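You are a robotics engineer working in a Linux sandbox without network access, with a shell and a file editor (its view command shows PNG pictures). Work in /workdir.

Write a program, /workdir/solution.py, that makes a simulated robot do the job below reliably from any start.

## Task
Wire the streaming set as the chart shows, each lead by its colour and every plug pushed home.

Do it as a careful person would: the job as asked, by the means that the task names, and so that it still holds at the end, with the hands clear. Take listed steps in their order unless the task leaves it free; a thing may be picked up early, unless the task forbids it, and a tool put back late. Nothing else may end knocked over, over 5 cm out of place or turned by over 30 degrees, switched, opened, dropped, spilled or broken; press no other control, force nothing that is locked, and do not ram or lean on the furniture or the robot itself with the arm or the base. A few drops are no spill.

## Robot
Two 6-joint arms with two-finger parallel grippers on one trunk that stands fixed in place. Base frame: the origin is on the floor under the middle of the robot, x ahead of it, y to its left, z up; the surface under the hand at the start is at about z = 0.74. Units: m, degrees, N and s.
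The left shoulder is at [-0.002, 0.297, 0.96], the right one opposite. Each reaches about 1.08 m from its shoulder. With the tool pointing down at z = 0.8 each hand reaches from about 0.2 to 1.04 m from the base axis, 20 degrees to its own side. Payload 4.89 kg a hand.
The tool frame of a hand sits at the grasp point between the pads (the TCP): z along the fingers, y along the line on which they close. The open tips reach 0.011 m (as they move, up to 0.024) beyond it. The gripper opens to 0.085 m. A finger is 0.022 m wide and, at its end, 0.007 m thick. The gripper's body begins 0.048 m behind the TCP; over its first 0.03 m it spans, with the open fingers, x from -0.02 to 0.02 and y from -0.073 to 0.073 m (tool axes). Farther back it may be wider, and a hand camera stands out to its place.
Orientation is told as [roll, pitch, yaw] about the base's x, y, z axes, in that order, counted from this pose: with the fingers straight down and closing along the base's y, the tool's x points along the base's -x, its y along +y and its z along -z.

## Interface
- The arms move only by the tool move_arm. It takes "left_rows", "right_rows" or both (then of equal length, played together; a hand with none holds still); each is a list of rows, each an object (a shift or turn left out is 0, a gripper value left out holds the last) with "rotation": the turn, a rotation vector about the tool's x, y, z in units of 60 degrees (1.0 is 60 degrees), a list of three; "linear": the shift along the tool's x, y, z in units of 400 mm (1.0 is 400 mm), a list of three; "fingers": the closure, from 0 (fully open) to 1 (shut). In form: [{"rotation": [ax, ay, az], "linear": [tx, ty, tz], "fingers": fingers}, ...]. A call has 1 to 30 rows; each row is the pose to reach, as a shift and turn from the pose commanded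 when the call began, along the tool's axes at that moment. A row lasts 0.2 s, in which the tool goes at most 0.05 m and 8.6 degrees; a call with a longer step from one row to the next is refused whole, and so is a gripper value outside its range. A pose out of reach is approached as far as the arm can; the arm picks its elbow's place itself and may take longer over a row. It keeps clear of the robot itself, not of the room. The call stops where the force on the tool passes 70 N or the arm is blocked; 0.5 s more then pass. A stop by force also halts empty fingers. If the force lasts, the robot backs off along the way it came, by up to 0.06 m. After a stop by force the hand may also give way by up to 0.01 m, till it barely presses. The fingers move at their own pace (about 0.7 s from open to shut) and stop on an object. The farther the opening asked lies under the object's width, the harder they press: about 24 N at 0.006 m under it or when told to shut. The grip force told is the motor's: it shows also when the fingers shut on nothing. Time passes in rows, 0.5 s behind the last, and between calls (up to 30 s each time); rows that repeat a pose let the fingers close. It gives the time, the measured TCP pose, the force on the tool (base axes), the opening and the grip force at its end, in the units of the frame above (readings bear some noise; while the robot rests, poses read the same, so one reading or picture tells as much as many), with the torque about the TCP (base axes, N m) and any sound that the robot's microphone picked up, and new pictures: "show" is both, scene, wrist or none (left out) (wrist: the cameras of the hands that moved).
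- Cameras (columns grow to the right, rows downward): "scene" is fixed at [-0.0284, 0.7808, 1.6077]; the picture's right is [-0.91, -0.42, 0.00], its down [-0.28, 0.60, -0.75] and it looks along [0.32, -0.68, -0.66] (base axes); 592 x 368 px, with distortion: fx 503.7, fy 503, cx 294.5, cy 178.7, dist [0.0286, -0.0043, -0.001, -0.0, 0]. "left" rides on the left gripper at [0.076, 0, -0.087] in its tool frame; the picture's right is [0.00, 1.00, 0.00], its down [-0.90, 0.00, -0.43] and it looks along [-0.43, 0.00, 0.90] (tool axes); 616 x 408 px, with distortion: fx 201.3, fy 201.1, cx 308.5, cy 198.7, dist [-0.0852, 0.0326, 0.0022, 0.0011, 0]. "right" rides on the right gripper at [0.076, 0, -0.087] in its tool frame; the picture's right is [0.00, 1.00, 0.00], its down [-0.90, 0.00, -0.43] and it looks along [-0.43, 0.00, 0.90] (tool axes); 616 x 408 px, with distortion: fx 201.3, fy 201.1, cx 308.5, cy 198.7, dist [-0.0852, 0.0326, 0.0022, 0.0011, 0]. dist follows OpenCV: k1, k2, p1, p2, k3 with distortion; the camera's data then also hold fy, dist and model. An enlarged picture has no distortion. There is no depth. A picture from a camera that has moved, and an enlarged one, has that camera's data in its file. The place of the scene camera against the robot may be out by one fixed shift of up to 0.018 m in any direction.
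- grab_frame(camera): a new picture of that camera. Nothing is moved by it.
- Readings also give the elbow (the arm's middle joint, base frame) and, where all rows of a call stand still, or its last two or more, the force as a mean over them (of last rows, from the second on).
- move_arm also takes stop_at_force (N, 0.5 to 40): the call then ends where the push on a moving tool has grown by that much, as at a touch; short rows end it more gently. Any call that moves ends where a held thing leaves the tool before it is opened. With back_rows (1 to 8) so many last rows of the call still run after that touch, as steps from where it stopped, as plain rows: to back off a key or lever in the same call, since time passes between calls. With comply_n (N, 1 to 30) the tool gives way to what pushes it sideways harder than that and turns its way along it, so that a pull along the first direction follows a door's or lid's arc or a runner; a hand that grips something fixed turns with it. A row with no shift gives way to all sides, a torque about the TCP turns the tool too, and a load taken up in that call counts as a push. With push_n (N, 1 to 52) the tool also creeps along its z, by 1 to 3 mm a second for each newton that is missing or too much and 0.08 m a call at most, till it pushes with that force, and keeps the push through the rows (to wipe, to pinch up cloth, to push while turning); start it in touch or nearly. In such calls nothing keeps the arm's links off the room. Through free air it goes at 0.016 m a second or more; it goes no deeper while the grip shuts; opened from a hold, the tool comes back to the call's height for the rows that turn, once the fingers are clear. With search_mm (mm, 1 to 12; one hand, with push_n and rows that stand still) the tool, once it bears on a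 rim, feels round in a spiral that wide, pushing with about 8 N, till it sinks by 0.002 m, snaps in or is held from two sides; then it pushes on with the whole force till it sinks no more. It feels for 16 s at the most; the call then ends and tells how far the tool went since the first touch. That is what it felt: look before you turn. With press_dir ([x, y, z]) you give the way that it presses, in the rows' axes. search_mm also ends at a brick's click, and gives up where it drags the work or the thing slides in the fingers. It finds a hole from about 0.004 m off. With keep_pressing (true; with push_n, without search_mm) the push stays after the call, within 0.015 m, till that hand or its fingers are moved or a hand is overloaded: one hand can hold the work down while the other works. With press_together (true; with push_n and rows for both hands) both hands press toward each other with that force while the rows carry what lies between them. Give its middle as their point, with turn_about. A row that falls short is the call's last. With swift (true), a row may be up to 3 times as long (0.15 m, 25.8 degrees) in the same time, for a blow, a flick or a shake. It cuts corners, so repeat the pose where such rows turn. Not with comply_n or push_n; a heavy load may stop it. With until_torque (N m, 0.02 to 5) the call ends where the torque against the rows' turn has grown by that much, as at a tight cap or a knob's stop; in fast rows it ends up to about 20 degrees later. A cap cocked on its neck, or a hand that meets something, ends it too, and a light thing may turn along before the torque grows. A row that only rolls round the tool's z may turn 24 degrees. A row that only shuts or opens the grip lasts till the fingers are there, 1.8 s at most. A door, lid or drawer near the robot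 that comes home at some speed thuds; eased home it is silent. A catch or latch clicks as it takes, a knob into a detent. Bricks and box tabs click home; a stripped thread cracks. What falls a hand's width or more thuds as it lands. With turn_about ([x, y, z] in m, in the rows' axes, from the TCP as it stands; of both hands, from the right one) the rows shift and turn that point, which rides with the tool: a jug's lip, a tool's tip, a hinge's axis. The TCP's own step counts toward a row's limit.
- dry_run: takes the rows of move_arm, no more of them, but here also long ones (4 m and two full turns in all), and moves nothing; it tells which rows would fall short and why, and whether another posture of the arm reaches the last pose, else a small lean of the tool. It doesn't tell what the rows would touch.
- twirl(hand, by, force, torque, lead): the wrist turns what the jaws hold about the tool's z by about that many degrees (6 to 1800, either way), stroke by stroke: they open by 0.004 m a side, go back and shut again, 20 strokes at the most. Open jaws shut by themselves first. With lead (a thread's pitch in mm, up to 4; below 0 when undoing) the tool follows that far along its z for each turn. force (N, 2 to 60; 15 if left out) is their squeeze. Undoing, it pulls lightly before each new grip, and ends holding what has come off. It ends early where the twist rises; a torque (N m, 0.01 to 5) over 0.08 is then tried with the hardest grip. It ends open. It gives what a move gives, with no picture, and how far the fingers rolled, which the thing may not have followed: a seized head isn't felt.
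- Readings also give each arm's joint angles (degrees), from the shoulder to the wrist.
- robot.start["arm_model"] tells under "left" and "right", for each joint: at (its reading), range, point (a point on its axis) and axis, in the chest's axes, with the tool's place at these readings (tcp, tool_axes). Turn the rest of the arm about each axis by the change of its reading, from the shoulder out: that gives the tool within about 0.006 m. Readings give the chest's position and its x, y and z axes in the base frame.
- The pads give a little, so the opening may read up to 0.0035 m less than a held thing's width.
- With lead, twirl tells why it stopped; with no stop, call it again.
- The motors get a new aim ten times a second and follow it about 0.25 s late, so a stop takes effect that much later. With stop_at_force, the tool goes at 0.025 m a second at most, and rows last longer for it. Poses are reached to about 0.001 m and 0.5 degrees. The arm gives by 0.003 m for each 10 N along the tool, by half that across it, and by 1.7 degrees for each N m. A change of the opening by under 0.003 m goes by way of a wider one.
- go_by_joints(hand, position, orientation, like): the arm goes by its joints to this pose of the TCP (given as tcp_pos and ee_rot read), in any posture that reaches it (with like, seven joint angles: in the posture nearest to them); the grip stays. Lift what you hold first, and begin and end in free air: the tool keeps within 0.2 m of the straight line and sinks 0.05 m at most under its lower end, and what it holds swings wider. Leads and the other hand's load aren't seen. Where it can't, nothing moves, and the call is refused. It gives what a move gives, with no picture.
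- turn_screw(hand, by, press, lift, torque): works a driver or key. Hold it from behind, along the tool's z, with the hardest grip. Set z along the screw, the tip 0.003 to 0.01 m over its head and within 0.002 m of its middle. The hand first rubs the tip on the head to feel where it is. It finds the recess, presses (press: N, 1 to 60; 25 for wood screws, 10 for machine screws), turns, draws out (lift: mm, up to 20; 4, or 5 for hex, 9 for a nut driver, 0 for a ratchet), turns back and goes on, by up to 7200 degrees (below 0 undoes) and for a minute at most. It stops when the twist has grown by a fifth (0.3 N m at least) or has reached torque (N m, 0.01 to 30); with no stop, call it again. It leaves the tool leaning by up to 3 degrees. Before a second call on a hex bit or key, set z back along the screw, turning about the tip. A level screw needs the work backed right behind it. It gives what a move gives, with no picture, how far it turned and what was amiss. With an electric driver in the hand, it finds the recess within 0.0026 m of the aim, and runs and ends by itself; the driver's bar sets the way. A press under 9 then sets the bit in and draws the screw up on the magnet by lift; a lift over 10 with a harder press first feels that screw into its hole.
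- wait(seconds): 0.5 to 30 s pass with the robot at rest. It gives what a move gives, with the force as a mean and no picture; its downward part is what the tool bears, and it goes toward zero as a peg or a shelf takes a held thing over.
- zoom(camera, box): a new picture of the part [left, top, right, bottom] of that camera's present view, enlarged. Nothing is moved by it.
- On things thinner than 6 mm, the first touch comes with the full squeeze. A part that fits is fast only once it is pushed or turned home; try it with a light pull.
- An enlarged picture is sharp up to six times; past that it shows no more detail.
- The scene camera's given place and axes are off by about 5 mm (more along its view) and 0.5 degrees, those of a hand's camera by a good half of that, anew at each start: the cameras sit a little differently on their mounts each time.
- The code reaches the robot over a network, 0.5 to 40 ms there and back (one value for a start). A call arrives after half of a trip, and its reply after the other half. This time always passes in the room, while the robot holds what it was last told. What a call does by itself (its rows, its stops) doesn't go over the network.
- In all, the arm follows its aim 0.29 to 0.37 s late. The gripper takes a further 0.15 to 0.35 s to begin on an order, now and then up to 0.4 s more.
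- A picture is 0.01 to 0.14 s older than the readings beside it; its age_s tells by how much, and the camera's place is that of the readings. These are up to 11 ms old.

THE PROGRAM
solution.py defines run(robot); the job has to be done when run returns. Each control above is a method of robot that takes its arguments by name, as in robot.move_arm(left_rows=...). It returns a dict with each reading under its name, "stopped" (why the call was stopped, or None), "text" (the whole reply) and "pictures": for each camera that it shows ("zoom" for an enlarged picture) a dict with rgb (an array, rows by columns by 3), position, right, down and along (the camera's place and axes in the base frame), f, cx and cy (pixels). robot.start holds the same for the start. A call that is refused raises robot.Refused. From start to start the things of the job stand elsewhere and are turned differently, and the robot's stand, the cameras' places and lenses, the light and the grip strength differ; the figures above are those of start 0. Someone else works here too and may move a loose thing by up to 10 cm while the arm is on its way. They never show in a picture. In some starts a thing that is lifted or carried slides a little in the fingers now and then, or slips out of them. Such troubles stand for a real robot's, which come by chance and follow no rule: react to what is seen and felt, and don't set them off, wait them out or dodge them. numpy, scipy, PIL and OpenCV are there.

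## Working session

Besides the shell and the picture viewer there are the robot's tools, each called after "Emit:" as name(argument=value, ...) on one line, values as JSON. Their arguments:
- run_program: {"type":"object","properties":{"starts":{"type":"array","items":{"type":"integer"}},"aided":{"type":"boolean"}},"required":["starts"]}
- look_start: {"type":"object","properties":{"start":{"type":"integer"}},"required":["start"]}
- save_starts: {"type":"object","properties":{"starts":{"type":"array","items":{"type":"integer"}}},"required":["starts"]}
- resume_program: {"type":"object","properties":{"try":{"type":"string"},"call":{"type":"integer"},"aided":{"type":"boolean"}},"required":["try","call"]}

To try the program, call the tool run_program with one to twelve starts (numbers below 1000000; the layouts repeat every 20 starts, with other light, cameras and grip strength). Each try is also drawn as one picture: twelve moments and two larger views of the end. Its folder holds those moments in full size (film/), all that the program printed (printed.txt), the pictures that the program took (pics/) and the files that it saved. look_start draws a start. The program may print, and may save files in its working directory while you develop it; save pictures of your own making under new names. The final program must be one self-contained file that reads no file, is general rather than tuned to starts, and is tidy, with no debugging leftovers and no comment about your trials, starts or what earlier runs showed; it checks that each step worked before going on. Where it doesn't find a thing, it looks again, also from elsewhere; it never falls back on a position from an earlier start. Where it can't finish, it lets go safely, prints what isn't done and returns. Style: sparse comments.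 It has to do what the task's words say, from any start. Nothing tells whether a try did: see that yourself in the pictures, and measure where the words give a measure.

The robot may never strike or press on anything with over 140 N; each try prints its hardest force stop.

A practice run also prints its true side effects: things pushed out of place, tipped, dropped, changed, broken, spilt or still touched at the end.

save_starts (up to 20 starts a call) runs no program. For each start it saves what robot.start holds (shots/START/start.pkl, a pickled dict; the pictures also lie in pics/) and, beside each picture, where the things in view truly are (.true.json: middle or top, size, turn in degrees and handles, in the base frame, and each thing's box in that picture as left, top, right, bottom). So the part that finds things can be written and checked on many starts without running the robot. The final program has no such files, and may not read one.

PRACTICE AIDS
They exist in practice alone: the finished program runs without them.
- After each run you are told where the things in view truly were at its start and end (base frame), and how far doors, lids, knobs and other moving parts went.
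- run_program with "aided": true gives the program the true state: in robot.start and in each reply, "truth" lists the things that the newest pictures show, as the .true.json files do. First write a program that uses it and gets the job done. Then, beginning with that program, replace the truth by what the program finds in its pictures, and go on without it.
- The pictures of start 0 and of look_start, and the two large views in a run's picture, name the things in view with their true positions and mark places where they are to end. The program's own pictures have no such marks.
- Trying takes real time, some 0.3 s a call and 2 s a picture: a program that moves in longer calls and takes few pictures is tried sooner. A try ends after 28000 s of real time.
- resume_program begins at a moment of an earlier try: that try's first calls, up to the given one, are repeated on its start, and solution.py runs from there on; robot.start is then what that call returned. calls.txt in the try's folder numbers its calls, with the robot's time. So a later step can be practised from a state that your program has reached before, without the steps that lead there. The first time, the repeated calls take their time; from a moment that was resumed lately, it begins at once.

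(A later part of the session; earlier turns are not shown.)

```bash
cd /workdir && sed -n 420,800p dev/main.py
```

```text
def outline(points, radius, slant, size):
    """The mask of a convex solid round a plug's middle, as seen at a slant; all in raster cells."""
    flat = points[:, :2] + points[:, 2:] * slant
    angles = np.linspace(0, 2 * np.pi, 12, endpoint=False)
    flat = (flat[:, None] + radius * np.c_[np.cos(angles), np.sin(angles)]).reshape(-1, 2)
    hull = cv2.convexHull(np.round((flat[:, ::-1] + size // 2) * 16).astype(np.int32))
    return cv2.fillConvexPoly(np.zeros((size, size), np.uint8), hull, 1, shift=4)


def plug_templates(yaw, slant, step):
    """Weights for the body's colour, the black sleeve and the cable of a plug lying at this yaw."""
    size = 2 * round(0.04 / step) + 1
    turn = attitude(yaw).T / step

    def solid(points, radius):
        return outline(np.array(points) @ turn, radius / step - 0.5, slant, size)

    core = corners(ROUNDING - BODY, BODY - ROUNDING)
    body = solid(core, ROUNDING)
    sleeve = solid([[-0.020, 0, 0], [-0.0235, 0, 0]], 0.0028)
    cable = solid([[-0.031, 0, 0], [-0.035, 0, -0.001]], 0.0018)
    rim = solid(core, ROUNDING + 0.004) & ~body
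    return (body / body.sum() - rim / rim.sum()).astype(np.float32), \
        (sleeve / sleeve.sum()).astype(np.float32), (cable / cable.sum()).astype(np.float32)


def find_plugs(view, grid):
    """The loose plugs in a view, matched on a grid at the height of their axes."""
    rgb = view.sample(grid.points)
    usable = view.shows(grid.points)
    masks = {colour: mask & usable for colour, mask in colour_masks(rgb).items()}
    value = rgb.max(axis=2)
    black = np.clip(2.5 - 5 * value / np.median(value[usable]), 0, 1) * usable
    eye = grid.frame.local(view.placement()[0])
    pad = round(0.05 / grid.step)
    plugs = []
    for colour, mask in masks.items():
        crossed = np.any([other for name, other in masks.items() if name != colour], axis=0)
        thick = cleaned(cleaned(mask, 0.003 / grid.step, 0.0075 / grid.step), 0.008 / grid.step)
        layers = (np.maximum(mask, 0.4 * crossed), black, cv2.dilate(mask.astype(np.uint8), disc(0.004 / grid.step)))
        layers = [np.pad(layer.astype(np.float32), pad) for layer in layers]
        _, _, stats, middles = cv2.connectedComponentsWithStats(thick.astype(np.uint8))
        for area, middle in zip(stats[1:, cv2.CC_STAT_AREA] * grid.step ** 2, middles[1:, ::-1]):
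            if not 130e-6 < area < 1500e-6:
                continue
            i, j = np.round(middle).astype(int)
            patches = [layer[i:i + 2 * pad + 1, j:j + 2 * pad + 1] for layer in layers]
            slant = (grid.corner + middle * grid.step - eye[:2]) / eye[2]

            def match(yaw):
                parts = [cv2.matchTemplate(patch, template, cv2.TM_CCORR)
                         for patch, template in zip(patches, plug_templates(yaw, slant, grid.step))]
                total = parts[0] + 0.2 * parts[1] + 0.15 * parts[2]
                at = np.unravel_index(total.argmax(), total.shape)
                return float(total[at]), yaw, np.array(at) - len(total) // 2

            rough = max((match(yaw) for yaw in range(-180, 180, 12)), key=lambda m: m[0])[1]
            score, yaw, shift = max((match(yaw) for yaw in np.arange(rough - 9, rough + 10, 1.5)), key=lambda m: m[0])
            debug("seen", colour, grid.frame.local(grid.point(shift + [i, j]))[:2].round(3), round(yaw), round(score, 2))
            if score > 0.85:
                plugs.append(Plug(colour, Frame(grid.point(shift + [i, j]), wrap(grid.frame.yaw + yaw)), score, view))
    return plugs


def outline_marks(view, grip, held):
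    """Pixels on the edge of a held plug's colour: round the body, and at both ends of the black sleeve."""
    half = BODY - 0.0005 - ROUNDING
    core = grip.world(held.world(corners(-half, half)))
    angles = np.radians(np.arange(7.5, 360, 15))
    outward = np.c_[np.cos(angles), np.sin(angles)]
    pixels = view.project(core)
    radii = ROUNDING * view.focal / np.linalg.norm(core - view.given_position, axis=1)
    nearest = (outward @ pixels.T + radii).argmax(axis=1)
    angles = np.radians([-50, -25, 0, 25, 50])
    arc = np.c_[np.zeros(5), np.sin(angles), np.cos(angles)]
    sleeve = np.vstack([[-BODY[0], 0, 0] + SLEEVE_RADIUS * arc, [SLEEVE_END, 0, 0] + CABLE_RADIUS * arc[1:4]])
    return np.vstack([pixels[nearest] + outward * radii[nearest, None], view.project(grip.world(held.world(sleeve)))])


def measure_held(view, colour, grip, expected):
    """A held plug's frame within the grip's, or None if it does not sit between the pads as it should."""
    scale = view.focal / np.linalg.norm(grip.world(expected) - view.given_position)
    mask = cleaned(colour_masks(cv2.GaussianBlur(view.rgb, (0, 0), 0.8))[colour], 0.0006 * scale, 0.0012 * scale)
    outside, inside = (cv2.distanceTransform(part.astype(np.uint8), cv2.DIST_L2, 5).clip(0, 200) for part in (~mask, mask))
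    distance = cv2.GaussianBlur(outside - inside, (0, 0), 1.0) / scale
    spread = np.array([0.006, 0.001, 0.003, 3.0, 8.0])

    def misses(change):
        marks = outline_marks(view, grip, Frame(expected + change[:3], 0, *change[3:]))
        return map_coordinates(distance, marks.T[::-1], order=1, mode="nearest")

    def misfit(change):
        return np.r_[misses(change) / 0.00045, change / spread]

    starts = np.array(list(product(np.arange(-0.015, 0.016, 0.003), [0], (-0.005, 0, 0.006, 0.012), range(-24, 25, 12), [0])))
    starts = sorted(starts, key=lambda change: np.log1p((misfit(change) / 3) ** 2).sum())
    fit = min((least_squares(misfit, start, loss="cauchy", x_scale=spread) for start in starts[:4]), key=lambda f: f.cost)
    strays = (abs(misses(fit.x)) > 0.0008).sum()
    debug("fit", (fit.x[:3] * 1000).round(1), fit.x[3:].round(1), "cost", round(fit.cost, 1), "strays", strays)
    if strays > 6 or abs(fit.x[3]) > 20:
        return None
    return Frame(expected + fit.x[:3] * [1, 0, 1], 0, fit.x[3])


def measure_seated(view, row, y, colour):
    """How far the plug in the socket at y stands out from home, judged by its black sleeve; None if not seen."""
    step = 0.0002
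    x = np.arange(-0.085, -0.003, step)
    facing = (row.local(view.placement()[0]) - [0, y, SOCKET_Z]) * [0, 1, 1]
    line = np.c_[x, np.full_like(x, y), np.full_like(x, SOCKET_Z)] + 0.0029 * facing / np.linalg.norm(facing)
    rgb = view.sample(row.world(line[None]), cv2.GaussianBlur(view.rgb, (0, 0), 0.7))[0]
    coloured, value = colour_masks(rgb)[colour], rgb.max(axis=1)
    gaps = np.flatnonzero(np.diff(np.r_[True, coloured, True].astype(int))).reshape(-1, 2)
    for a, e in gaps[::-1]:
        if a >= 10 and e + 30 <= len(x) and 0.006 < (e - a) * step < 0.013 and coloured[a - 10:a].mean() > 0.7 and \
                coloured[e:e + 30].mean() > 0.8 and np.median(value[a:e]) < np.median(value[e:e + 30]):
            return (SLEEVE_END - 3 * BODY[0]) / 2 - (x[a] + x[e - 1]) / 2
    return None


# ---------------------------------------------------------------- grasps

def gripper_points():
    """Points on the gripper's hull at the grasp opening: x toward the pin, z up from the fingertips."""
    half = GRASP_GAP / 2
    profile = np.array([[0.000, 0.011, half + 0.007], [0.010, 0.011, half + 0.009], [0.016, 0.013, half + 0.014],
                        [0.036, 0.014, half + 0.016], [0.045, 0.018, half + 0.031], [0.095, 0.020, 0.066],
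                        [0.120, 0.038, 0.060]])
    heights = np.arange(0, 0.121, 0.004)
    points = []
    for z, x, y in zip(heights, *(np.interp(heights, profile[:, 0], profile[:, k]) for k in (1, 2))):
        points += [(a * x, b, z) for a in (-1, 0, 1) for b in (-y, -(y + half) / 2, -half, half, (y + half) / 2, y)]
    return np.vstack([points, corners((-0.105, -0.025, 0.092), (-0.055, 0.025, 0.12))])


GRIPPER = gripper_points()


@dataclass
class Grasp:
    """The fingers come down with this opening, this far along the plug's axis, and slide to its body."""
    cost: float
    tilt: float
    slide: float
    opening: float
    height: float

    def fingertips(self, plug, along=0.0, up=0.0):
        drop = BODY[2] - self.height
        point = plug.frame.world([along - GRIP_BACK, drop * np.tan(np.radians(self.tilt)), up - drop])
        return Frame(point, plug.frame.yaw, 0, self.tilt)

    def pose(self, plug, along=0.0, up=0.0):
        return np.r_[self.fingertips(plug, along, up).world([0, 0, FINGERTIP]), plug.frame.yaw, 0, self.tilt]


class Clutter:
    """What lies round a plug: things to keep off, plugs and raised cables that can be nudged, and flat cables."""

    def __init__(self, plug, plugs, wired, row):
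        view = plug.view
        self.grid = grid = Grid(plug.frame, (-0.075, 0.085), (-0.04, 0.04), 0.001)
        eye = plug.frame.local(view.placement()[0])
        margin = 0.003 + BODY[2] * np.hypot(*eye[:2]) / eye[2]
        others = [other for other in plugs if other is not plug]
        layers = [grid.points + [0, 0, z] for z in (0, 0.012, 0.024)]
        masks = [{colour: cleaned(mask & view.shows(points), 0, 2) for colour, mask in colour_masks(view.sample(points)).items()}
                 for points in layers]
        own, free = plug.footprint(grid, -0.001), ~plug.footprint(grid, margin)
        self.cables = np.any(list(masks[0].values()), axis=0) & free
        self.movable = np.any([other.footprint(grid, 0.0) for other in others] + [own & free], axis=0)
        self.pinned = False
        for colour in set(COLOURS) - {plug.colour}:
            on_top = masks[0][colour] & own
            self.pinned |= (on_top & (grid.x > BODY[0])).sum() > 6
            if colour in wired or on_top.sum() > 10:
                self.movable |= np.any([mask[colour] for mask in masks], axis=0)
        things = not_wood(view.sample(grid.points)) & view.shows(grid.points) & (row.local(grid.points)[..., 0] > TABLE_EDGE)
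        self.things = cleaned(things & free & ~np.any([other.footprint(grid, margin) for other in others] + [own], axis=0), 0, 11)

    def cover(self, layer, start, end, opening=GRASP_GAP):
        """Whether the fingers, or the gap between them, pass over a layer between two places on the axis."""
        x, y = self.grid.x + GRIP_BACK, abs(self.grid.y)
        swept = (x > min(start, end) - 0.013) & (x < max(start, end) + 0.013) & (y < opening / 2 + 0.0095)
        return layer[swept].sum() > 6


def plan_grasp(plug, row, solids, clutter):
    """The cheapest way to bring the fingers round a plug, or None if the boxes leave no room."""
    landings = [(slide, GRASP_GAP) for slide in (0, 0.008, -0.008, 0.016, -0.016, 0.026, -0.026, 0.038, -0.038, 0.05, -0.05, 0.064)]
    landings += [(slide, NARROW_GAP) for slide in (0.034, -0.036, 0.044, -0.046, 0.054, 0.064)]
    grasps = []
    for slide, opening in landings:
        cost = 8 * abs(slide) + 0.15 * (slide < 0) + 0.15 * (opening < GRASP_GAP)
        cost += HEMMED_IN * clutter.cover(clutter.movable, slide, slide, opening) + 0.4 * clutter.cover(clutter.movable, 0, slide)
        cost += HEMMED_IN * clutter.cover(clutter.things, 0, slide)
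        height = 0.0047 if clutter.cover(clutter.cables, 0, slide) else 0.002
        for tilt in (0, 6, -6, 11, -11, 16, -16, 21, -21):
            lowest = 0.001 + (GRASP_GAP / 2 + 0.007) * abs(np.sin(np.radians(tilt)))
            grasps.append(Grasp(cost + 0.03 * abs(tilt), tilt, slide, opening, max(height, lowest)))
    for grasp in sorted(grasps, key=lambda grasp: grasp.cost):
        points = row.local(np.vstack([grasp.fingertips(plug, grasp.slide * part).world(GRIPPER) for part in (0, 0.5, 1)]))
        if min(box_distance(points, *solid).min() for solid in solids) > 0.002:
            return grasp
    return None


def cable_in_fingers(view, colour, grip, held):
    """Whether another lead's colour shows on the held plug's top or beside it."""
    grid = Grid(Frame(grip.world(held + [0, 0, BODY[2]]), grip.yaw), (-0.012, 0.010), (-0.009, 0.009), 0.0005)
    masks = colour_masks(view.sample(grid.points))
    return any(cleaned(mask, 0, 3).sum() > 40 for name, mask in masks.items() if name != colour)


# ---------------------------------------------------------------- routes

class Table:
    """What lies in front of the boxes: the loose plugs, and how crowded any spot is."""

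    def __init__(self, row, wired):
        self.row, self.wired = row, wired
        self.level = Frame(row.world([0, 0, BODY[2]]), row.yaw)
        self.grid = Grid(self.level, (-0.36, 0.06), (-0.5, 0.5), 0.002)
        self.things = self.grid.x > 0
        self.cables = {colour: np.zeros_like(self.things) for colour in COLOURS}
        self.plugs = []
        self.room = {}

    def add(self, view, span):
        found = find_plugs(view, Grid(self.level, (-0.36, 0.06), (span[0] - 0.05, span[1] + 0.05), 0.001))
        for plug in sorted(found, key=lambda plug: -plug.score):
            same = [p for p in self.plugs if p.colour == plug.colour and np.linalg.norm(p.frame.origin - plug.frame.origin) < 0.014]
            if all(plug.score > p.score for p in same):
                self.plugs = [p for p in self.plugs if p not in same] + [plug]
        rgb, shown = view.sample(self.grid.points), view.shows(self.grid.points)
        self.things |= cleaned(not_wood(rgb) & shown, 0, 5)
        for colour, mask in colour_masks(rgb).items():
            self.cables[colour] |= mask & shown

    def ends(self, colour):
        """The best seen loose plugs of a lead."""
        return sorted((plug for plug in self.plugs if plug.colour == colour), key=lambda plug: -plug.score)[:2 - self.wired[colour]]

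    def place(self, plug):
        return self.row.local(plug.frame.origin)[:2]

    def crowding(self, colour, spot):
        """The cost of leaving a plug of this colour at a spot: 0 with a hand's room all round."""
        if colour not in self.room:
            taken = self.things.copy()
            for plug in self.ends(colour):
                taken &= ~plug.footprint(self.grid, 0.009)
            for name in set(COLOURS) - {colour}:
                for plug in self.ends(name):
                    taken |= plug.footprint(self.grid, 0.0)
                if self.wired[name]:
                    taken |= cv2.dilate(cleaned(self.cables[name], 2).astype(np.uint8), disc(10)) > 0
            self.room[colour] = cv2.distanceTransform((~taken).astype(np.uint8), cv2.DIST_L2, 5) * self.grid.step
        return 40 * max(0.0, 0.05 - float(self.grid.read(self.room[colour], self.row.world([*spot, 0]))))


# A route lists (x, y, z, yaw) of the carried plug in the row's frame. y is the socket's place, other_y its twin's.

def closing_routes(y, other_y):
    """For a lead's second plug: high, so that the loop hangs straight before it is laid down; failing that, low."""
    return [[(-0.12, y + np.clip((other_y - y) / 2, -0.04, 0.04), 0.2, 0)], [(-0.075, y, CARRY_Z, 0)]]


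def direct_route(table, plug, y, other_y):
    """For a lead's first plug, while its far end stays where it is or trails along the table."""
    twins = [other for other in table.ends(plug.colour) if other is not plug]
    if not twins or (table.place(twins[0])[1] - y) * (other_y - y) < 0:
        return None
    sleeve, rest = np.array([SLEEVE_END - BODY[0], y]), table.place(twins[0])
    span, lane = np.linalg.norm(rest - sleeve), table.place(plug) - rest
    rest = rest + max(0.0, span - CABLE_SPAN) * lane / np.linalg.norm(lane)
    route = [(-0.075, y, CARRY_Z, 0)] if span > 0.29 else [(-0.12, y, 0.16, 0)]
    return table.crowding(plug.colour, rest) + 10 * max(0.0, 0.27 - span), [route]


def laying_route(table, plug, y, other_y):
    """For a lead's first plug: draw the lead out, lift it clear and lower its far end on a free spot."""
    side, options = np.sign(other_y - y), []
    for reach, angle in product((0.28, 0.25, 0.22), range(45, 81, 5)):
        along = attitude(-side * angle)[:2, 0]
        spot = np.array([SLEEVE_END - BODY[0], y]) - reach * along
        cost = 4 * (0.28 - reach) + table.crowding(plug.colour, spot) + table.crowding(plug.colour, spot - 0.04 * along) / 2
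        options.append((cost + 100 * max(0.0, TABLE_EDGE + 0.045 - spot[0], abs(spot[1]) - 0.27), -side * angle, spot + 0.08 * along))
    cost, heading, hang = min(options, key=lambda option: option[0])
    (x0, y0), yaw = table.place(plug), plug.frame.yaw - table.row.yaw
    drawn = np.clip(y0 + 0.2 * np.sin(np.radians(yaw)), -0.28, 0.28)
    between = 0.4 * hang + 0.6 * np.array([-0.1, y])
    route = [(min(x0, -0.14), drawn, 0.12, yaw), (-0.17, 0.9 * drawn, 0.3, yaw), (*hang, 0.46, heading), (*hang, 0.36, heading),
             (*between, 0.25, heading), (-0.12, y + 0.01 * side, 0.14, 0.4 * heading)]
    return 1.0 + cost, [route]


@dataclass
class Step:
    """Take a plug, loose or from the socket source, to a socket by the first of the routes that is free."""
    cost: float
    hand: Hand
    plug: Plug
    socket: int
    routes: list
    source: int = None


# ---------------------------------------------------------------- the job

class Job:
    def __init__(self, robot):
        self.troubles = (Failed, robot.Refused)
        self.hands = [Hand(robot, "right"), Hand(robot, "left")]
        self.hand = self.hands[0]
        self.row, self.socket_y = None, SOCKET_Y
        self.chart = self.order = self.table = None
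        self.filled, self.home = set(), set()
        self.setbacks, self.misses = [], Counter()
        self.carried = None

    def use(self, hand):
        if hand is not self.hand:
            self.hand.park()
            self.hand = hand
        if hand.row:
            self.row, self.socket_y = hand.row, hand.socket_y

    def rise(self):
        return self.hand.raised((self.row.origin[2] if self.row else TABLE_Z) + HOVER_Z)

    # Finding things

    def find_row(self):
        for x, y in ((0.38, 0.0), (0.46, 0.0), (0.38, 0.15), (0.38, -0.15), (0.31, 0.0)):
            self.hand.go(np.array([x, y, TABLE_Z + 0.26, 0, 30, 0]), gap=FULL_GAP, settle=2)
            z = TABLE_Z + SOCKET_Z
            views = [self.hand.look(corners((x + 0.08, y + a, z), (x + 0.33, y + b, z))) for a, b in ((-0.3, 0.0), (0.0, 0.3))]
            row = locate_row(views)
            if row and self.calibrate(row):
                return

    def calibrate(self, row):
        """Look at the sockets from several sides, which also shows how the camera sits on the hand."""
        hand, views = self.hand, []
        stands = [(0.15, 0, 40), (0.04, -45, 35), (0.0, 0, 5), (-0.04, 45, 35), (-0.15, 0, 40),
                  (0.0, 0, 50), (-0.1, -30, 20), (0.1, 30, 20)]
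        for y, yaw, lean in stands:
            camera = Frame([0, y - 0.04 * np.sign(yaw), SOCKET_Z], yaw, lean).world([-0.055, 0, 0.205])
            point = Frame(camera, yaw, lean).world(-CAMERA_AT @ FINGERS_DOWN)
            point[2] = max(point[2], HOVER_Z)
            hand.go(row.pose(point, yaw, lean), gap=FULL_GAP, settle=3)
            near = SOCKET_Y[abs(SOCKET_Y - y) < 0.115]
            views.append(hand.look(row.world(corners((0, near.min() - 0.025, 0.02), (0, near.max() + 0.025, 0.06)))))
            found = adjust(views, row) if len(views) >= 5 else None
            if found:
                self.row, self.socket_y = hand.row, hand.socket_y = found
                return True
        return False

    def find_chart(self):
        for x, z, lean in ((-0.06, 0.27, 60), (-0.02, 0.24, 65), (-0.1, 0.32, 55)):
            self.hand.go(self.row.pose([x, 0, z], 0, lean), gap=FULL_GAP, settle=2)
            self.chart = read_chart(self.hand.look(self.row.world(corners((0.2, -0.22, 0.12), (0.26, 0.22, 0.3)))))
            if self.chart:
                print("chart, left to right:", ", ".join(self.chart))
                return

    def sockets(self, colour):
        return [k for k, name in enumerate(self.chart) if name == colour]

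    def solids(self):
        """The boxes, their knobs and the plugs in them."""
        solids = [((0, -ROW_HALF, 0), (BOX_DEPTH, ROW_HALF, BOX_HEIGHT)), ((0.048, -0.24, 0), (0.07, 0.24, 0.09))]
        return solids + [((-0.042, y - 0.009, SOCKET_Z - 0.009), (0, y + 0.009, SOCKET_Z + 0.009)) for y in self.socket_y[list(self.filled)]]

    def look_at_table(self, points):
        view = self.hand.look(points)
        for solid in self.solids():
            view.hide(self.row.world(corners(*solid) - [0.001, 0, 0]))
```

```bash
cd /workdir && sed -n 800,1200p dev/main.py; cat dev/wrap.py; cat brief.sh
```

```text
            view.hide(self.row.world(corners(*solid) - [0.001, 0, 0]))
        return view

    def survey(self, places):
        self.table = Table(self.row, Counter(self.chart[k] for k in self.filled))
        for x, y in places:
            self.hand.go(self.rise(), self.row.pose([x, y, 0.28], 0, -10), gap=GRASP_GAP, settle=2)
            for span in ((y - 0.46, y + 0.04), (y - 0.04, y + 0.46)):
                self.table.add(self.look_at_table(self.row.world(corners((-0.3, span[0], 0), (0.0, span[1], 0)))), span)

    def sight(self, plug):
        """Hover over a plug and find it afresh, with the plugs round it."""
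        for _ in range(3):
            hover = np.r_[plug.frame.world([0.06, 0, 0])[:2], self.row.origin[2] + HOVER_Z, plug.frame.yaw, 0, 0]
            if not self.hand.go(self.rise(), hover, gap=GRASP_GAP, settle=2):
                raise Failed("no way to the plug")
            view = self.look_at_table(plug.frame.world(corners((-0.07, -0.09, 0), (0.09, 0.09, 0))))
            plugs = find_plugs(view, Grid(plug.frame, (-0.08, 0.1), (-0.11, 0.11), 0.0005))
            distances = {p: np.linalg.norm(p.frame.origin - plug.frame.origin) for p in plugs if p.colour == plug.colour}
            if not distances:
                raise Failed("the plug is no longer there")
            before, plug = plug, min(distances, key=distances.get)
            turn = wrap(plug.frame.yaw - before.frame.yaw)
            plug.frame = Frame(plug.frame.origin, before.frame.yaw + turn)
            debug("sighted", self.row.local(plug.frame.origin)[:2].round(3), round(plug.frame.yaw), round(plug.score, 2))
            if distances[plug] > 0.05 or abs(turn) > 60:
                raise Failed("the plug has been moved")
            if distances[plug] < 0.02 and abs(turn) < 25:
                return plug, plugs
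        raise Failed("the plug keeps moving")

    def inspect(self, socket):
        """How far the plug in a socket stands out from home; None if there is none."""
        y = self.socket_y[socket]
        for x, side, z in ((-0.025, 0, HOVER_Z), (-0.07, 0.03, 0.15), (-0.045, -0.04, 0.15)):
            self.hand.go(self.rise(), self.row.pose([x, y + side, z]), gap=GRASP_GAP + 2 * abs(side) / 3, settle=2)
            view = self.hand.look(self.row.world(corners((-0.09, y - 0.03, SOCKET_Z), (0.02, y + 0.03, SOCKET_Z))))
            short = measure_seated(view, self.row, y, self.chart[socket])
            debug("stands out", socket, short and round(short * 1000, 1))
            if short is not None or find_ring(view, self.row, y, 0.003) is not None:
                return short
        return 0.0 if socket in self.home else None

    # Choosing the next step

    def lead_order(self):
        """One side's leads, then the other's. The foremost lead goes last, as finished loops do not reach its plugs."""
        lane = {colour: np.mean([self.table.place(plug)[0] for plug in self.table.ends(colour)] or [-0.15]) for colour in COLOURS}
        side = {colour: SOCKET_Y[self.sockets(colour)].mean() > 0 for colour in COLOURS}
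        first = [colour for colour in COLOURS if side[colour] != side[min(lane, key=lane.get)]]
        first.sort(key=lambda colour: np.ptp(SOCKET_Y[self.sockets(colour)]))
        return first + sorted(set(COLOURS) - set(first), key=lambda colour: -lane[colour])

    def route_poses(self, route):
        return [self.row.pose([x, y, z + GRIP_ABOVE], yaw) for x, y, z, yaw in route]

    def setback(self, plug, hand=None):
        return sum(weight * (0.7 + 0.5 * (who is hand)) for weight, who, other in self.setbacks
                   if other.colour == plug.colour and np.linalg.norm(other.frame.origin - plug.frame.origin) < 0.03)

    def steps(self, plug, cost, source=None):
        """The ways to wire a plug, with either hand."""
        pair = self.sockets(plug.colour)
        for socket, twin in (pair, pair[::-1]):
            y, other_y = self.socket_y[[socket, twin]]
            closing = twin in self.filled and source is None
            if socket in self.filled and source is None:
                continue
            # A second plug turns the way that leaves its loop without a curl.
            middle = self.row.yaw + 60 * np.sign(y - other_y) * closing
            plug.frame = Frame(plug.frame.origin, middle + wrap(plug.frame.yaw - middle))
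            ways = [(0.0, closing_routes(y, other_y))] if closing else [laying_route(self.table, plug, y, other_y)]
            if not closing and source is None:
                ways.append(direct_route(self.table, plug, y, other_y))
            for (extra, routes), hand in product(filter(None, ways), self.hands):
                poses = [plug.frame.pose([0, 0, 0]), self.row.pose([-0.05, y, 0]), *self.route_poses(routes[0])]
                extra += 3 * max(map(hand.strain, poses)) + self.setback(plug, hand) + 0.2 * (hand is not self.hand)
                debug("option", plug.colour, self.table.place(plug).round(2), socket, len(routes[0]), hand.side, round(cost, 2), round(extra, 2))
                yield Step(cost + extra, hand, plug, socket, routes, source)

    def loose_steps(self, colour, cost=0.0):
        steps = []
        for plug in self.table.ends(colour):
            grasp = plan_grasp(plug, self.row, self.solids(), Clutter(plug, self.table.plugs, self.table.wired, self.row))
            if grasp:
                steps += self.steps(plug, cost + min(grasp.cost, 2.0))
        return steps

    def choose(self):
        """Finish a lead that is half wired, if need be by taking it out and laying it afresh; else begin the next."""
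        for places in ([(-0.08, 0.0)], [(-0.12, 0.2), (-0.12, -0.2)]):
            self.survey(places)
            self.order = self.order or self.lead_order()
            begun = [colour for colour in self.order if self.table.wired[colour] == 1]
            waiting = [colour for colour in self.order if self.table.wired[colour] == 0]
            if begun:
                steps = self.loose_steps(begun[0]) if self.misses[begun[0]] < 3 else []
            else:
                steps = [step for rank, colour in enumerate(waiting) for step in self.loose_steps(colour, 1.8 * rank)]
            if steps or begun and self.misses[begun[0]] >= 3:
                break
        if begun and not steps:
            source, = self.filled.intersection(self.sockets(begun[0]))
            seated = Frame(self.row.world([-BODY[0], self.socket_y[source], SOCKET_Z]), self.row.yaw)
            steps = list(self.steps(Plug(begun[0], seated), 0.0, source))
        return min(steps, key=lambda step: step.cost, default=None)

    # Handling plugs

    def pick(self, step):
        """Take a loose plug by its body and lift it. Gives where its middle should be in the grip."""
        hand = self.hand
        plug, plugs = self.sight(step.plug)
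        clutter = Clutter(plug, plugs, self.table.wired, self.row)
        grasp = plan_grasp(plug, self.row, self.solids(), clutter)
        debug("grasp", grasp and [round(float(v), 4) for v in vars(grasp).values()], "pinned" * bool(clutter.pinned))
        if grasp is None or grasp.cost >= HEMMED_IN and self.setback(plug) < 2:
            raise Failed("there is no room for the fingers", 3)
        high, low, down = (grasp.pose(plug, grasp.slide, up) for up in (0.085, 0.025, 0))
        if not hand.can_reach(high, down, grasp.pose(plug), *self.route_poses(step.routes[0])):
            raise Failed("this hand does not reach")
        hand.go(high, low, step=0.03, gap=grasp.opening, settle=2)
        free = hand.go(down, step=0.005, stop_at_force=5) or hand.pose()[2] - down[2] < 0.003
        if free and grasp.slide:
            hand.grip(GRASP_GAP)
            free = hand.go(grasp.pose(plug), step=0.005, stop_at_force=6) or np.linalg.norm((hand.pose() - grasp.pose(plug))[:3]) < 0.004
        if not free:
            raise Failed("the fingers met something")
        hand.grip(0.0)
        held = hand.frame().local(plug.frame.origin) * [1, 0, 1]
        debug("gripped", hand.reading("finger_gap"), (held * 1000).round(1), round(hand.force(), 1))
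        if not hand.holds_plug():
            raise Failed("the fingers missed the plug")
        if clutter.cover(clutter.cables, 0, grasp.slide) and cable_in_fingers(self.look_at_held(held), plug.colour, hand.frame(), held):
            raise Failed("another lead is between the fingers", 2)
        self.carried = plug.colour
        back = -0.04 * clutter.pinned
        lifted = grasp.pose(plug, back, CARRY_Z - BODY[2])
        clear = lifted.copy()
        clear[:3] -= self.row.axes[:, 0] * max(0.0, self.row.local(lifted[:3])[0] + 0.075)
        if not self.travel([grasp.pose(plug, back, 0.01)] * bool(back) + [lifted, clear]):
            raise Failed("the lead is caught", 2)
        return held

    def look_at_held(self, held):
        return self.hand.look(self.hand.frame().world(held + corners((-0.046, -0.016, -0.008), (0.04, 0.016, 0.008))))

    def travel(self, poses):
        """Carry a plug through the poses. Where its lead catches, come back the same way and give False."""
        hand, trail = self.hand, [self.hand.pose()]
        for pose in poses:
            if np.abs(pose - trail[-1]).max() < 1e-4:
                continue
            free = hand.go(pose, step=0.02, stop_at_force=SNAG_FORCE) and hand.force() < SNAG_FORCE + 2
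            if not hand.holds_plug():
                raise Failed("the plug slipped out")
            if not free:
                debug("snag at", self.row.local(hand.pose()[:3]).round(3), round(hand.force(), 1))
                hand.go(*trail[::-1], step=0.02, stop_at_force=SNAG_FORCE)
                return False
            trail.append(pose)
        return True

    def pose_for(self, held, socket, depth, up=0.0):
        """The hand's pose that holds the plug level, with its pin's tip this deep in the socket."""
        offset = attitude(0, -held.lean) @ held.world([PIN_TIP, 0, 0])
        return self.row.pose([depth, self.socket_y[socket], SOCKET_Z + up] - offset, 0, -held.lean)

    def carry(self, step, expected):
        """Bring a plug before its socket and see how it sits in the fingers."""
        hand = self.hand
        ready = self.pose_for(Frame(expected), step.socket, -0.022, 0.004)
        if not any(self.travel(self.route_poses(route) + [ready]) for route in step.routes):
            raise Failed("the lead is caught", 2)
        for pose in (ready, self.pose_for(Frame(expected), step.socket, -0.06, 0.03)):
            hand.go(pose, step=0.02, settle=2)
            held = measure_held(self.look_at_held(expected), step.plug.colour, hand.frame(), expected)
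            if held and hand.holds_plug():
                return held
        raise Failed("the plug sits badly in the fingers")

    def advance(self, distance, **options):
        """Move along the sockets' axis from the last aim."""
        return self.hand.follow(self.hand.aim + np.r_[self.row.axes[:, 0] * distance, 0, 0, 0], **options)

    def insert(self, held, socket):
        hand = self.hand

        def depth():
            return self.row.local(hand.frame().world(held.world([PIN_TIP, 0, 0])))[0]

        hand.go(self.pose_for(held, socket, -0.014), self.pose_for(held, socket, -0.005), step=0.01, settle=2)
        self.filled.add(socket)
        hand.snapped = False
        entered = hand.go(self.pose_for(held, socket, 0.012), step=0.003, comply_n=3, stop_at_force=16)
        debug("entered", entered, round(depth() * 1000, 1), round(hand.force(), 1))
        if not entered and depth() < 0.008:
            hand.go(self.pose_for(held, socket, -0.004), settle=2)
            hand.follow(hand.aim, settle=1, push_n=15, search_mm=8, press_dir=[-1, 0, 0])
            debug("searched", round(depth() * 1000, 1), round(hand.force(), 1))
            if depth() < 0.008:
                hand.go(self.pose_for(held, socket, -0.025), step=0.005)
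                raise Failed("the pin did not enter")
        self.carried = None
        self.push(PIN_LENGTH - depth())

    def push(self, distance):
        """Push the held plug on until it snaps, resists too hard or the fingers come to the box."""
        hand, length = self.hand, distance + 0.002
        for _ in range(8):
            room = -0.0105 - self.row.local(hand.pose()[:3])[0]
            if hand.snapped or room < 0.0015 or hand.force() > PUSH_FORCE:
                break
            self.advance(min(length, room), step=0.004, settle=2, stop_at_force=PUSH_FORCE)
            debug("pushed", hand.snapped, round(hand.force(), 1))
            length = 0.002
        hand.follow(hand.pose(), settle=1)

    def regrip(self, socket, short):
        """Take hold of a plug that is in a socket."""
        hand = self.hand
        point = np.array([-BODY[0] - short - GRIP_BACK - 0.002, self.socket_y[socket], SOCKET_Z + GRIP_ABOVE])
        hand.go(self.rise(), self.row.pose([*point[:2], HOVER_Z]), self.row.pose(point + [0, 0, 0.03]), gap=GRASP_GAP, settle=2)
        if not hand.go(self.row.pose(point), step=0.005, stop_at_force=SNAG_FORCE):
            raise Failed("the fingers met something")
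        hand.grip(0.0)
        hand.snapped = False
        if not hand.holds_plug():
            raise Failed("the fingers missed the plug")

    def unplug(self, socket):
        self.regrip(socket, 0.0)
        self.home.discard(socket)
        if not self.advance(-PIN_LENGTH - 0.025, step=0.004, stop_at_force=40) or not self.hand.holds_plug():
            raise Failed("the plug does not come out")
        debug("unplugged", round(self.hand.force(), 1))
        self.filled.discard(socket)
        self.carried = self.chart[socket]
        return np.array([GRIP_BACK + 0.002, 0, -GRIP_ABOVE])

    def set_down(self):
        """Lay the carried plug on the freest spot nearby."""
        hand, colour, self.carried = self.hand, self.carried, None
        if colour is None or not hand.holds_plug():
            return
        pose = hand.pose()
        here = self.row.local(pose[:3])
        if here[2] < FINGERTIP + 0.012:
            return
        spots = np.array(list(product(np.arange(-0.2, -0.07, 0.01), here[1] + np.arange(-0.08, 0.081, 0.01))))
        spot = min(spots, key=lambda s: self.table.crowding(colour, s) + 8 * np.linalg.norm(s - here[:2]))
        for z in (max(here[2], CARRY_Z + GRIP_ABOVE), FINGERTIP + 0.002):
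            hand.go(np.r_[self.row.world([*spot, z]), pose[3], 0, 0], step=0.01, stop_at_force=SNAG_FORCE)
            spot = self.row.local(hand.pose()[:3])[:2]

    def let_go(self):
        """Open and rise; if a cable hangs on a finger, work it off."""
        hand = self.hand
        start = hand.pose()
        hand.grip(GRASP_GAP)
        for turn in (0, 40, -40, 90, -90):
            above = self.rise() + [0, 0, 0, turn, 0, 0]
            if hand.go(self.rise(), above, step=0.02, stop_at_force=SNAG_FORCE):
                return
            debug("hand caught", round(hand.force(), 1))
            hand.go(start + [0, 0, 0.025, 0, 0, 0], start + [0, 0, 0.025, turn, 0, 0], step=0.02, stop_at_force=SNAG_FORCE)

    def seat(self, socket):
        """See that a plug is home in the socket; push it again if it is not."""
        for attempt in range(4):
            short = self.inspect(socket)
            if short is not None and short < 0.0012:
                self.home.add(socket)
                return
            self.home.discard(socket)
            if short is None:
                self.filled.discard(socket)
                raise Failed("it is not in its socket")
            if attempt < 3:
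                try:
                    self.regrip(socket, short)
                    self.push(short)
                finally:
                    self.let_go()
        raise Failed("it does not go home")

    def attempt(self, colour, action, *arguments):
        """Do a part of the job. Gives the weight of its failure, 0 if it worked."""
        try:
            action(*arguments)
            return 0
        except self.troubles as reason:
            print(f"{colour} plug: {reason}")
            return getattr(reason, "weight", 1)

    def transfer(self, step):
        expected = self.pick(step) if step.source is None else self.unplug(step.source)
        self.insert(self.carry(step, expected), step.socket)

    def wire(self, step):
        colour = step.plug.colour
        self.use(step.hand)
        debug("next:", colour, self.table.place(step.plug).round(3), step.socket, step.hand.side, np.round(step.routes[0][:3][-1], 2), round(step.cost, 2), step.source)
        weight = self.attempt(colour, self.transfer, step)
        self.set_down()
        self.let_go()
        for socket in self.filled & {step.socket, step.source}:
            weight += self.attempt(colour, self.seat, socket)
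        if weight:
            self.setbacks.append((weight, step.hand, step.plug))
        self.misses[colour] = self.misses[colour] + weight if weight and step.source is None and self.table.wired[colour] else 0
        if step.socket in self.home:
            print(f"{colour} plug is home in socket {step.socket + 1}")

    def check_all(self):
        """Look over all sockets once more, and see to any plug that is not plainly home."""
        doubtful = []
        for half in (range(4), range(4, 8)):
            ys = self.socket_y[half]
            self.hand.go(self.rise(), self.row.pose([-0.06, ys.mean(), 0.16]), gap=FULL_GAP, settle=2)
            view = self.hand.look(self.row.world(corners((-0.09, ys.min() - 0.02, SOCKET_Z), (0, ys.max() + 0.02, SOCKET_Z))))
            shorts = [measure_seated(view, self.row, self.socket_y[k], self.chart[k]) for k in half]
            debug("final", [short and round(short * 1000, 1) for short in shorts])
            doubtful += [k for k, short in zip(half, shorts) if short is None or short > 0.0012 or k not in self.home]
        for socket in doubtful:
            self.attempt(self.chart[socket], self.seat, socket)

    def run(self):
        for hand in self.hands:
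            hand.park()
        for hand in self.hands:
            self.use(hand)
            if not (self.row and self.calibrate(self.row)):
                self.find_row()
        self.hands = [hand for hand in self.hands if hand.row]
        if not self.hands:
            raise Failed("the sockets were not found")
        for hand in self.hands[::-1]:
            if not self.chart:
                self.use(hand)
                self.find_chart()
        if not self.chart:
            raise Failed("the chart could not be read")
        for _ in range(26):
            if len(self.filled) == len(self.chart):
                self.check_all()
                if len(self.filled) == len(self.chart):
                    return
            step = self.choose()
            if step is None:
                raise Failed("no loose plug was found within reach")
            self.wire(step)


def run(robot):
    job = Job(robot)
    try:
        job.run()
    except job.troubles as reason:
        print("stopped:", reason)
        job.set_down()
        job.let_go()
    job.hand.park()
    missing = [str(k + 1) for k in range(len(SOCKET_Y)) if k not in job.home]
    print(f"not done: no plug is home in socket {', '.join(missing)} from the left" if missing else "all plugs are home")


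_run = run
_debug = []
_print = print
def debug(*a):
    _debug.append("  " + " ".join(str(x) for x in a))
def print(*a):
    _debug.append(" ".join(str(x) for x in a))
    if not _debug[-1].startswith("chart") and "is home in socket" not in _debug[-1] or "not done" in _debug[-1]:
        _print(*a)
def run(robot):
    import pickle, traceback
    np.set_printoptions(suppress=True, linewidth=200, legacy="1.25")
    log = []
    class Rec:
        Refused = robot.Refused
        start = robot.start
        def __getattr__(self, name):
            def call(**kw):
                r = getattr(robot, name)(**kw)
                s = dict(r); s['pictures'] = {k: {a: b for a, b in v.items() if a != 'rgb'} for k, v in r.get('pictures', {}).items()}
                log.append((name, kw, s))
                if name == 'zoom':
                    _debug.append("   [zoom %d call %d t=%s]" % (sum(n == 'zoom' for n, _, _ in log), len(log), r.get('time_s')))
                elif name == 'dry_run':
                    if 'fall short' in r['text']: _debug.append("   [dry %s]" % r['text'][:300])
                elif r.get('stopped') or 'heard' in r['text'] and 'snap' not in r['text'] or 'out of reach' in r['text']:
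                    _debug.append("   [call %d t=%s stopped=%s %s]" % (len(log), r.get('time_s'), r.get('stopped'), [l for l in r['text'].splitlines() if 'heard' in l or 'reach' in l]))
                return r
            return call
    try:
        _run(Rec())
    except Exception:
        print(traceback.format_exc())
    pickle.dump((robot.start, log), open('log.pkl', 'wb'))
    open('debug.txt', 'w').write("\n".join(_debug) + "\n")
#!/bin/bash
grep -v "  seen\|  option\|chart\|row match\|calibrated" runs/$1/debug.txt | sed -e 's/ call [0-9]* t=None//' -e 's/stopped=stopped in//' -e 's/the force on the tool changed by as much as was asked.*/touch/' -e 's/(the readings.*//' -e 's/  */ /g' | awk '/^ *\[zoom/{gsub(/[^0-9]/,"");printf "{%s}",$0;next} /next:/{printf "\n"} {printf "%s;",substr($0,1,130)} END{print ""}'
```

```bash
cd /workdir && ls runs | tail -20; for r in $(ls runs | tail -8); do echo == $r; ./brief.sh $r | cut -c1-700 | grep -n "plug:\|snag\|fall short\|not done\|all plugs" | head -12; done
```

```text
009_start3
009_start4
009_start5
009_start7
009_start8
009_start9
010_start18
010_start2
011_start10
011_start12
011_start18
011_start7
012_start12
012_start18
013_start1
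013_start10
013_start13
013_start3
013_start7
013_start8
== 012_start12
9: next: green [-0.223 0.25 ] 1 left [-0.12 0.11 0.2 0. ] 0.0 None;{52} sighted [-0.223 0.25 ] 54 1.29; grasp [0.0, 0.0, 0.0, 0.028, 0.002] ; gripped 0.0159 [ 2. 0. -18.4] 0.4;{53} fit [-0.7 1. 0.3] [-0.1 -2.2] cost 1.3 strays 0; entered True 10.6 4.3; pushed True 16.8;{54} stands out 1 0.1;green plug is home in socket 2;{55} final [0.7, 0.3, 0.7, 0.5];{56} final [0.4, 0.9, 0.5, 0.1];all plugs are home;
== 012_start18
9: next: green [-0.23 -0.15] 2 left [-0.12 0.11 0.2 0. ] 0.0 None;{52} sighted [-0.23 -0.149] -105 1.32; grasp [0.0, 0.0, 0.0, 0.028, 0.002] ; gripped 0.016 [ 2.5 0. -18.1] 0.2;{53} fit [-1.1 -0.6 -0.3] [0.4 0.2] cost 1.0 strays 0; entered True 11.7 3.9; pushed False 12.1; pushed True 12.6;{54} stands out 2 -0.4;green plug is home in socket 3;{55} final [0.5, 0.5, -0.4, 0.0];{56} final [-0.2, 0.2, 0.7, 0.3];all plugs are home;
== 013_start1
5: next: red [-0.172 -0.036] 3 left [-0.12 0.06 0.2 0. ] 0.0 None;{31} sighted [-0.171 -0.035] -144 1.16; grasp [0.0, 0.0, 0.0, 0.028, 0.0047] ; gripped 0.016 [ 3.1 0. -21.1] 0.9;{32}red plug: another lead is between the fingers;{33}{34}
10: next: yellow [-0.237 -0.302] 7 left [-0.12 -0.19 0.2 0. ] 0.0 None;{57} sighted [-0.237 -0.299] -97 1.28; grasp [0.0, 0.0, 0.0, 0.028, 0.002] ; gripped 0.016 [ 3.3 -0. -18.1] 0.9;{58} fit [-0.5 0.8 2.3] [-1.5 -1.1] cost 2.1 strays 0; entered True 10.2 6.6; pushed True 15.0;{59} stands out 7 0.5;yellow plug is home in socket 8;{60} final [0.8, 0.5, 0.1, -0.1];{61} final [0.5, 1.2, -0.1, 0.3];{62} stands out 5 1.0;all plugs are home;
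== 013_start10
9: next: green [-0.209 0.315] 1 right [-0.12 0.11 0.2 0. ] 0.2 None;{53} sighted [-0.207 0.313] 69 1.29; grasp [0.0, 0.0, 0.0, 0.028, 0.002] ; gripped 0.0161 [ 3.2 0. -17.6] 2.0;{54} fit [-0.4 0.6 1.1] [ 0.6 -0.4] cost 0.6 strays 0; entered True 11.9 3.0; pushed False 14.3; pushed True 13.1;{55} stands out 1 0.5;green plug is home in socket 2;{56} final [0.3, 1.0, 0.8, 0.5];{57} final [0.0, -0.2, 0.7, 0.1];all plugs are home;
== 013_start13
4: next: yellow [-0.165 -0.154] 7 left [-0.08 -0.23 0.07 0. ] 0.91 None;{26} sighted [-0.165 -0.152] -87 1.25; grasp [0.8, 0.0, 0.05, 0.028, 0.0047] pinned; gripped 0.0066 [ 3.4 -0. -20.5] 0.3;yellow plug: the fingers missed the plug;{27}{28}
5: next: yellow [-0.163 -0.11 ] 7 left [-0.08 -0.23 0.07 0. ] 1.14 None;{29} sighted [-0.163 -0.107] -91 1.2; grasp [0.95, 0.0, -0.05, 0.028, 0.0047] ; gripped 0.0032 [ 3.1 -0. -21.8] 1.1;yellow plug: the fingers missed the plug;{30}{31}
11: next: green [-0.241 -0.145] 2 left [-0.12 0.11 0.2 0. ] 0.2 None; [call 236 t=477.9 stopped=None ['left hand out of reach, approached as far as the arm can: row 20 (row 20: the arm would meet the;green plug: no way to the plug;{59}{60}
12: next: green [-0.241 -0.145] 2 left [-0.12 0.11 0.2 0. ] 1.2 None; [call 242 t=488.6 stopped=None ['left hand out of reach, approached as far as the arm can: row 15 (row 15: the arm would meet the;green plug: no way to the plug;{61}{62}
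13: next: green [-0.241 -0.144] 2 left [-0.12 0.11 0.2 0. ] 2.4 None; [call 248 t=499.0 stopped=None ['left hand out of reach, approached as far as the arm can: row 15 (row 15: the arm would meet the;green plug: no way to the plug;{63}{64}
15: next: green [-0.207 -0.039] 2 left [-0.12 0.11 0.2 0. ] 0.0 None;{69} sighted [-0.206 -0.038] -49 1.3; grasp [0.0, 0.0, 0.0, 0.028, 0.002] ; gripped 0.0161 [ 2.4 -0. -19.1] 0.4;{70} fit [0.1 0.8 1.6] [-0.1 -0.5] cost 1.0 strays 0; entered True 10.2 4.4; pushed True 12.7;{71} stands out 2 0.0;green plug is home in socket 3;{72} final [-0.2, 0.4, -0.3, -0.2];{73} final [0.5, 1.0, 0.6, -0.1];all plugs are home;
== 013_start3
9: next: green [-0.243 -0.143] 2 left [-0.12 0.11 0.2 0. ] 0.2 None; [call 207 t=476.9 stopped=None ['left hand out of reach, approached as far as the arm can: row 20 (row 20: the arm would meet the;green plug: no way to the plug;{51}{52}
10: next: green [-0.244 -0.144] 2 left [-0.12 0.11 0.2 0. ] 1.2 None; [call 213 t=487.8 stopped=None ['left hand out of reach, approached as far as the arm can: row 15 (row 15: the arm would meet the;green plug: no way to the plug;{53}{54}
11: next: green [-0.244 -0.144] 2 left [-0.12 0.11 0.2 0. ] 2.4 None; [call 219 t=498.4 stopped=None ['left hand out of reach, approached as far as the arm can: row 15 (row 15: the arm would meet the;green plug: no way to the plug;{55}{56}
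13: next: green [-0.236 0.239] 1 right [-0.12 0.11 0.2 0. ] 0.2 None;{61} sighted [-0.235 0.238] 59 1.28; grasp [0.0, 0.0, 0.0, 0.028, 0.002] ; gripped 0.016 [ 3. -0. -17.8] 0.8;{62} fit [-0.8 0.3 0.4] [ 0.3 -0.1] cost 0.5 strays 0; entered True 11.0 3.6; pushed False 12.5; pushed True 15.6;{63} stands out 1 -0.6;green plug is home in socket 2;{64} final [0.4, -1.0, -0.7, -0.5];{65} final [0.2, 0.1, 0.8, 0.1];all plugs are home;
== 013_start7
9: next: green [-0.22 -0.155] 2 left [-0.12 0.11 0.2 0. ] 0.0 None;{51} sighted [-0.218 -0.153] -104 1.32; grasp [0.0, 0.0, 0.0, 0.028, 0.002] ; gripped 0.016 [ 2.7 0. -18.4] 1.1;{52} fit [ 0.6 -0.4 -0.2] [ 0.3 -0.1] cost 0.6 strays 0; entered True 10.8 3.5; pushed True 12.2;{53} stands out 2 0.3;green plug is home in socket 3;{54} final [0.6, 0.3, 0.3, 0.3];{55} final [0.2, 0.8, 0.4, 0.0];all plugs are home;
== 013_start8
10: next: green [-0.268 0.216] 1 right [-0.12 0.11 0.2 0. ] 0.0 None;{60} sighted [-0.267 0.215] 199 1.29; grasp [0.0, 0.0, 0.0, 0.028, 0.002] ; [dry right hand would fall short: row 4 (row 4: joint 6 at its end (1 is at the shoulder); short by 0.211 m and 129.0 degrees; an;green plug: this hand does not reach;{61}{62}
11: next: green [-0.268 0.216] 1 right [-0.12 0.11 0.2 0. ] 1.2 None;{63} sighted [-0.267 0.215] 202 1.27; grasp [0.0, 0.0, 0.0, 0.028, 0.002] ; [dry right hand would fall short: row 4 (row 4: joint 6 at its end (1 is at the shoulder); short by 0.214 m and 128.0 degrees; an;green plug: this hand does not reach;{64}{65}
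12: next: green [-0.268 0.216] 1 right [-0.12 0.11 0.2 0. ] 2.4 None;{66} sighted [-0.267 0.216] 199 1.29; grasp [0.0, 0.0, 0.0, 0.028, 0.002] ; [dry right hand would fall short: row 4 (row 4: joint 6 at its end (1 is at the shoulder); short by 0.211 m and 129.0 degrees; an;green plug: this hand does not reach;{67}{68}
13: next: green [-0.016 0.069] 2 right [ -0.15 0.2 0.46 -50. ] 1.2 2; [call 288 t=648.4 stopped=None ['heard: pop']]; unplugged 0.6; [call 291 t=663.4 row 3 (right hand): touch; snag at [-0.168 0.082 0.337] 3.6;green plug: the lead is caught; [call 296 t=688.5 stopped=None ['heard: thud, thud']];{69}{70}{71}{72}{73}{74}stopped: no loose plug was found within reach;not done: no plug is home in socket 2, 3 from the left;
```

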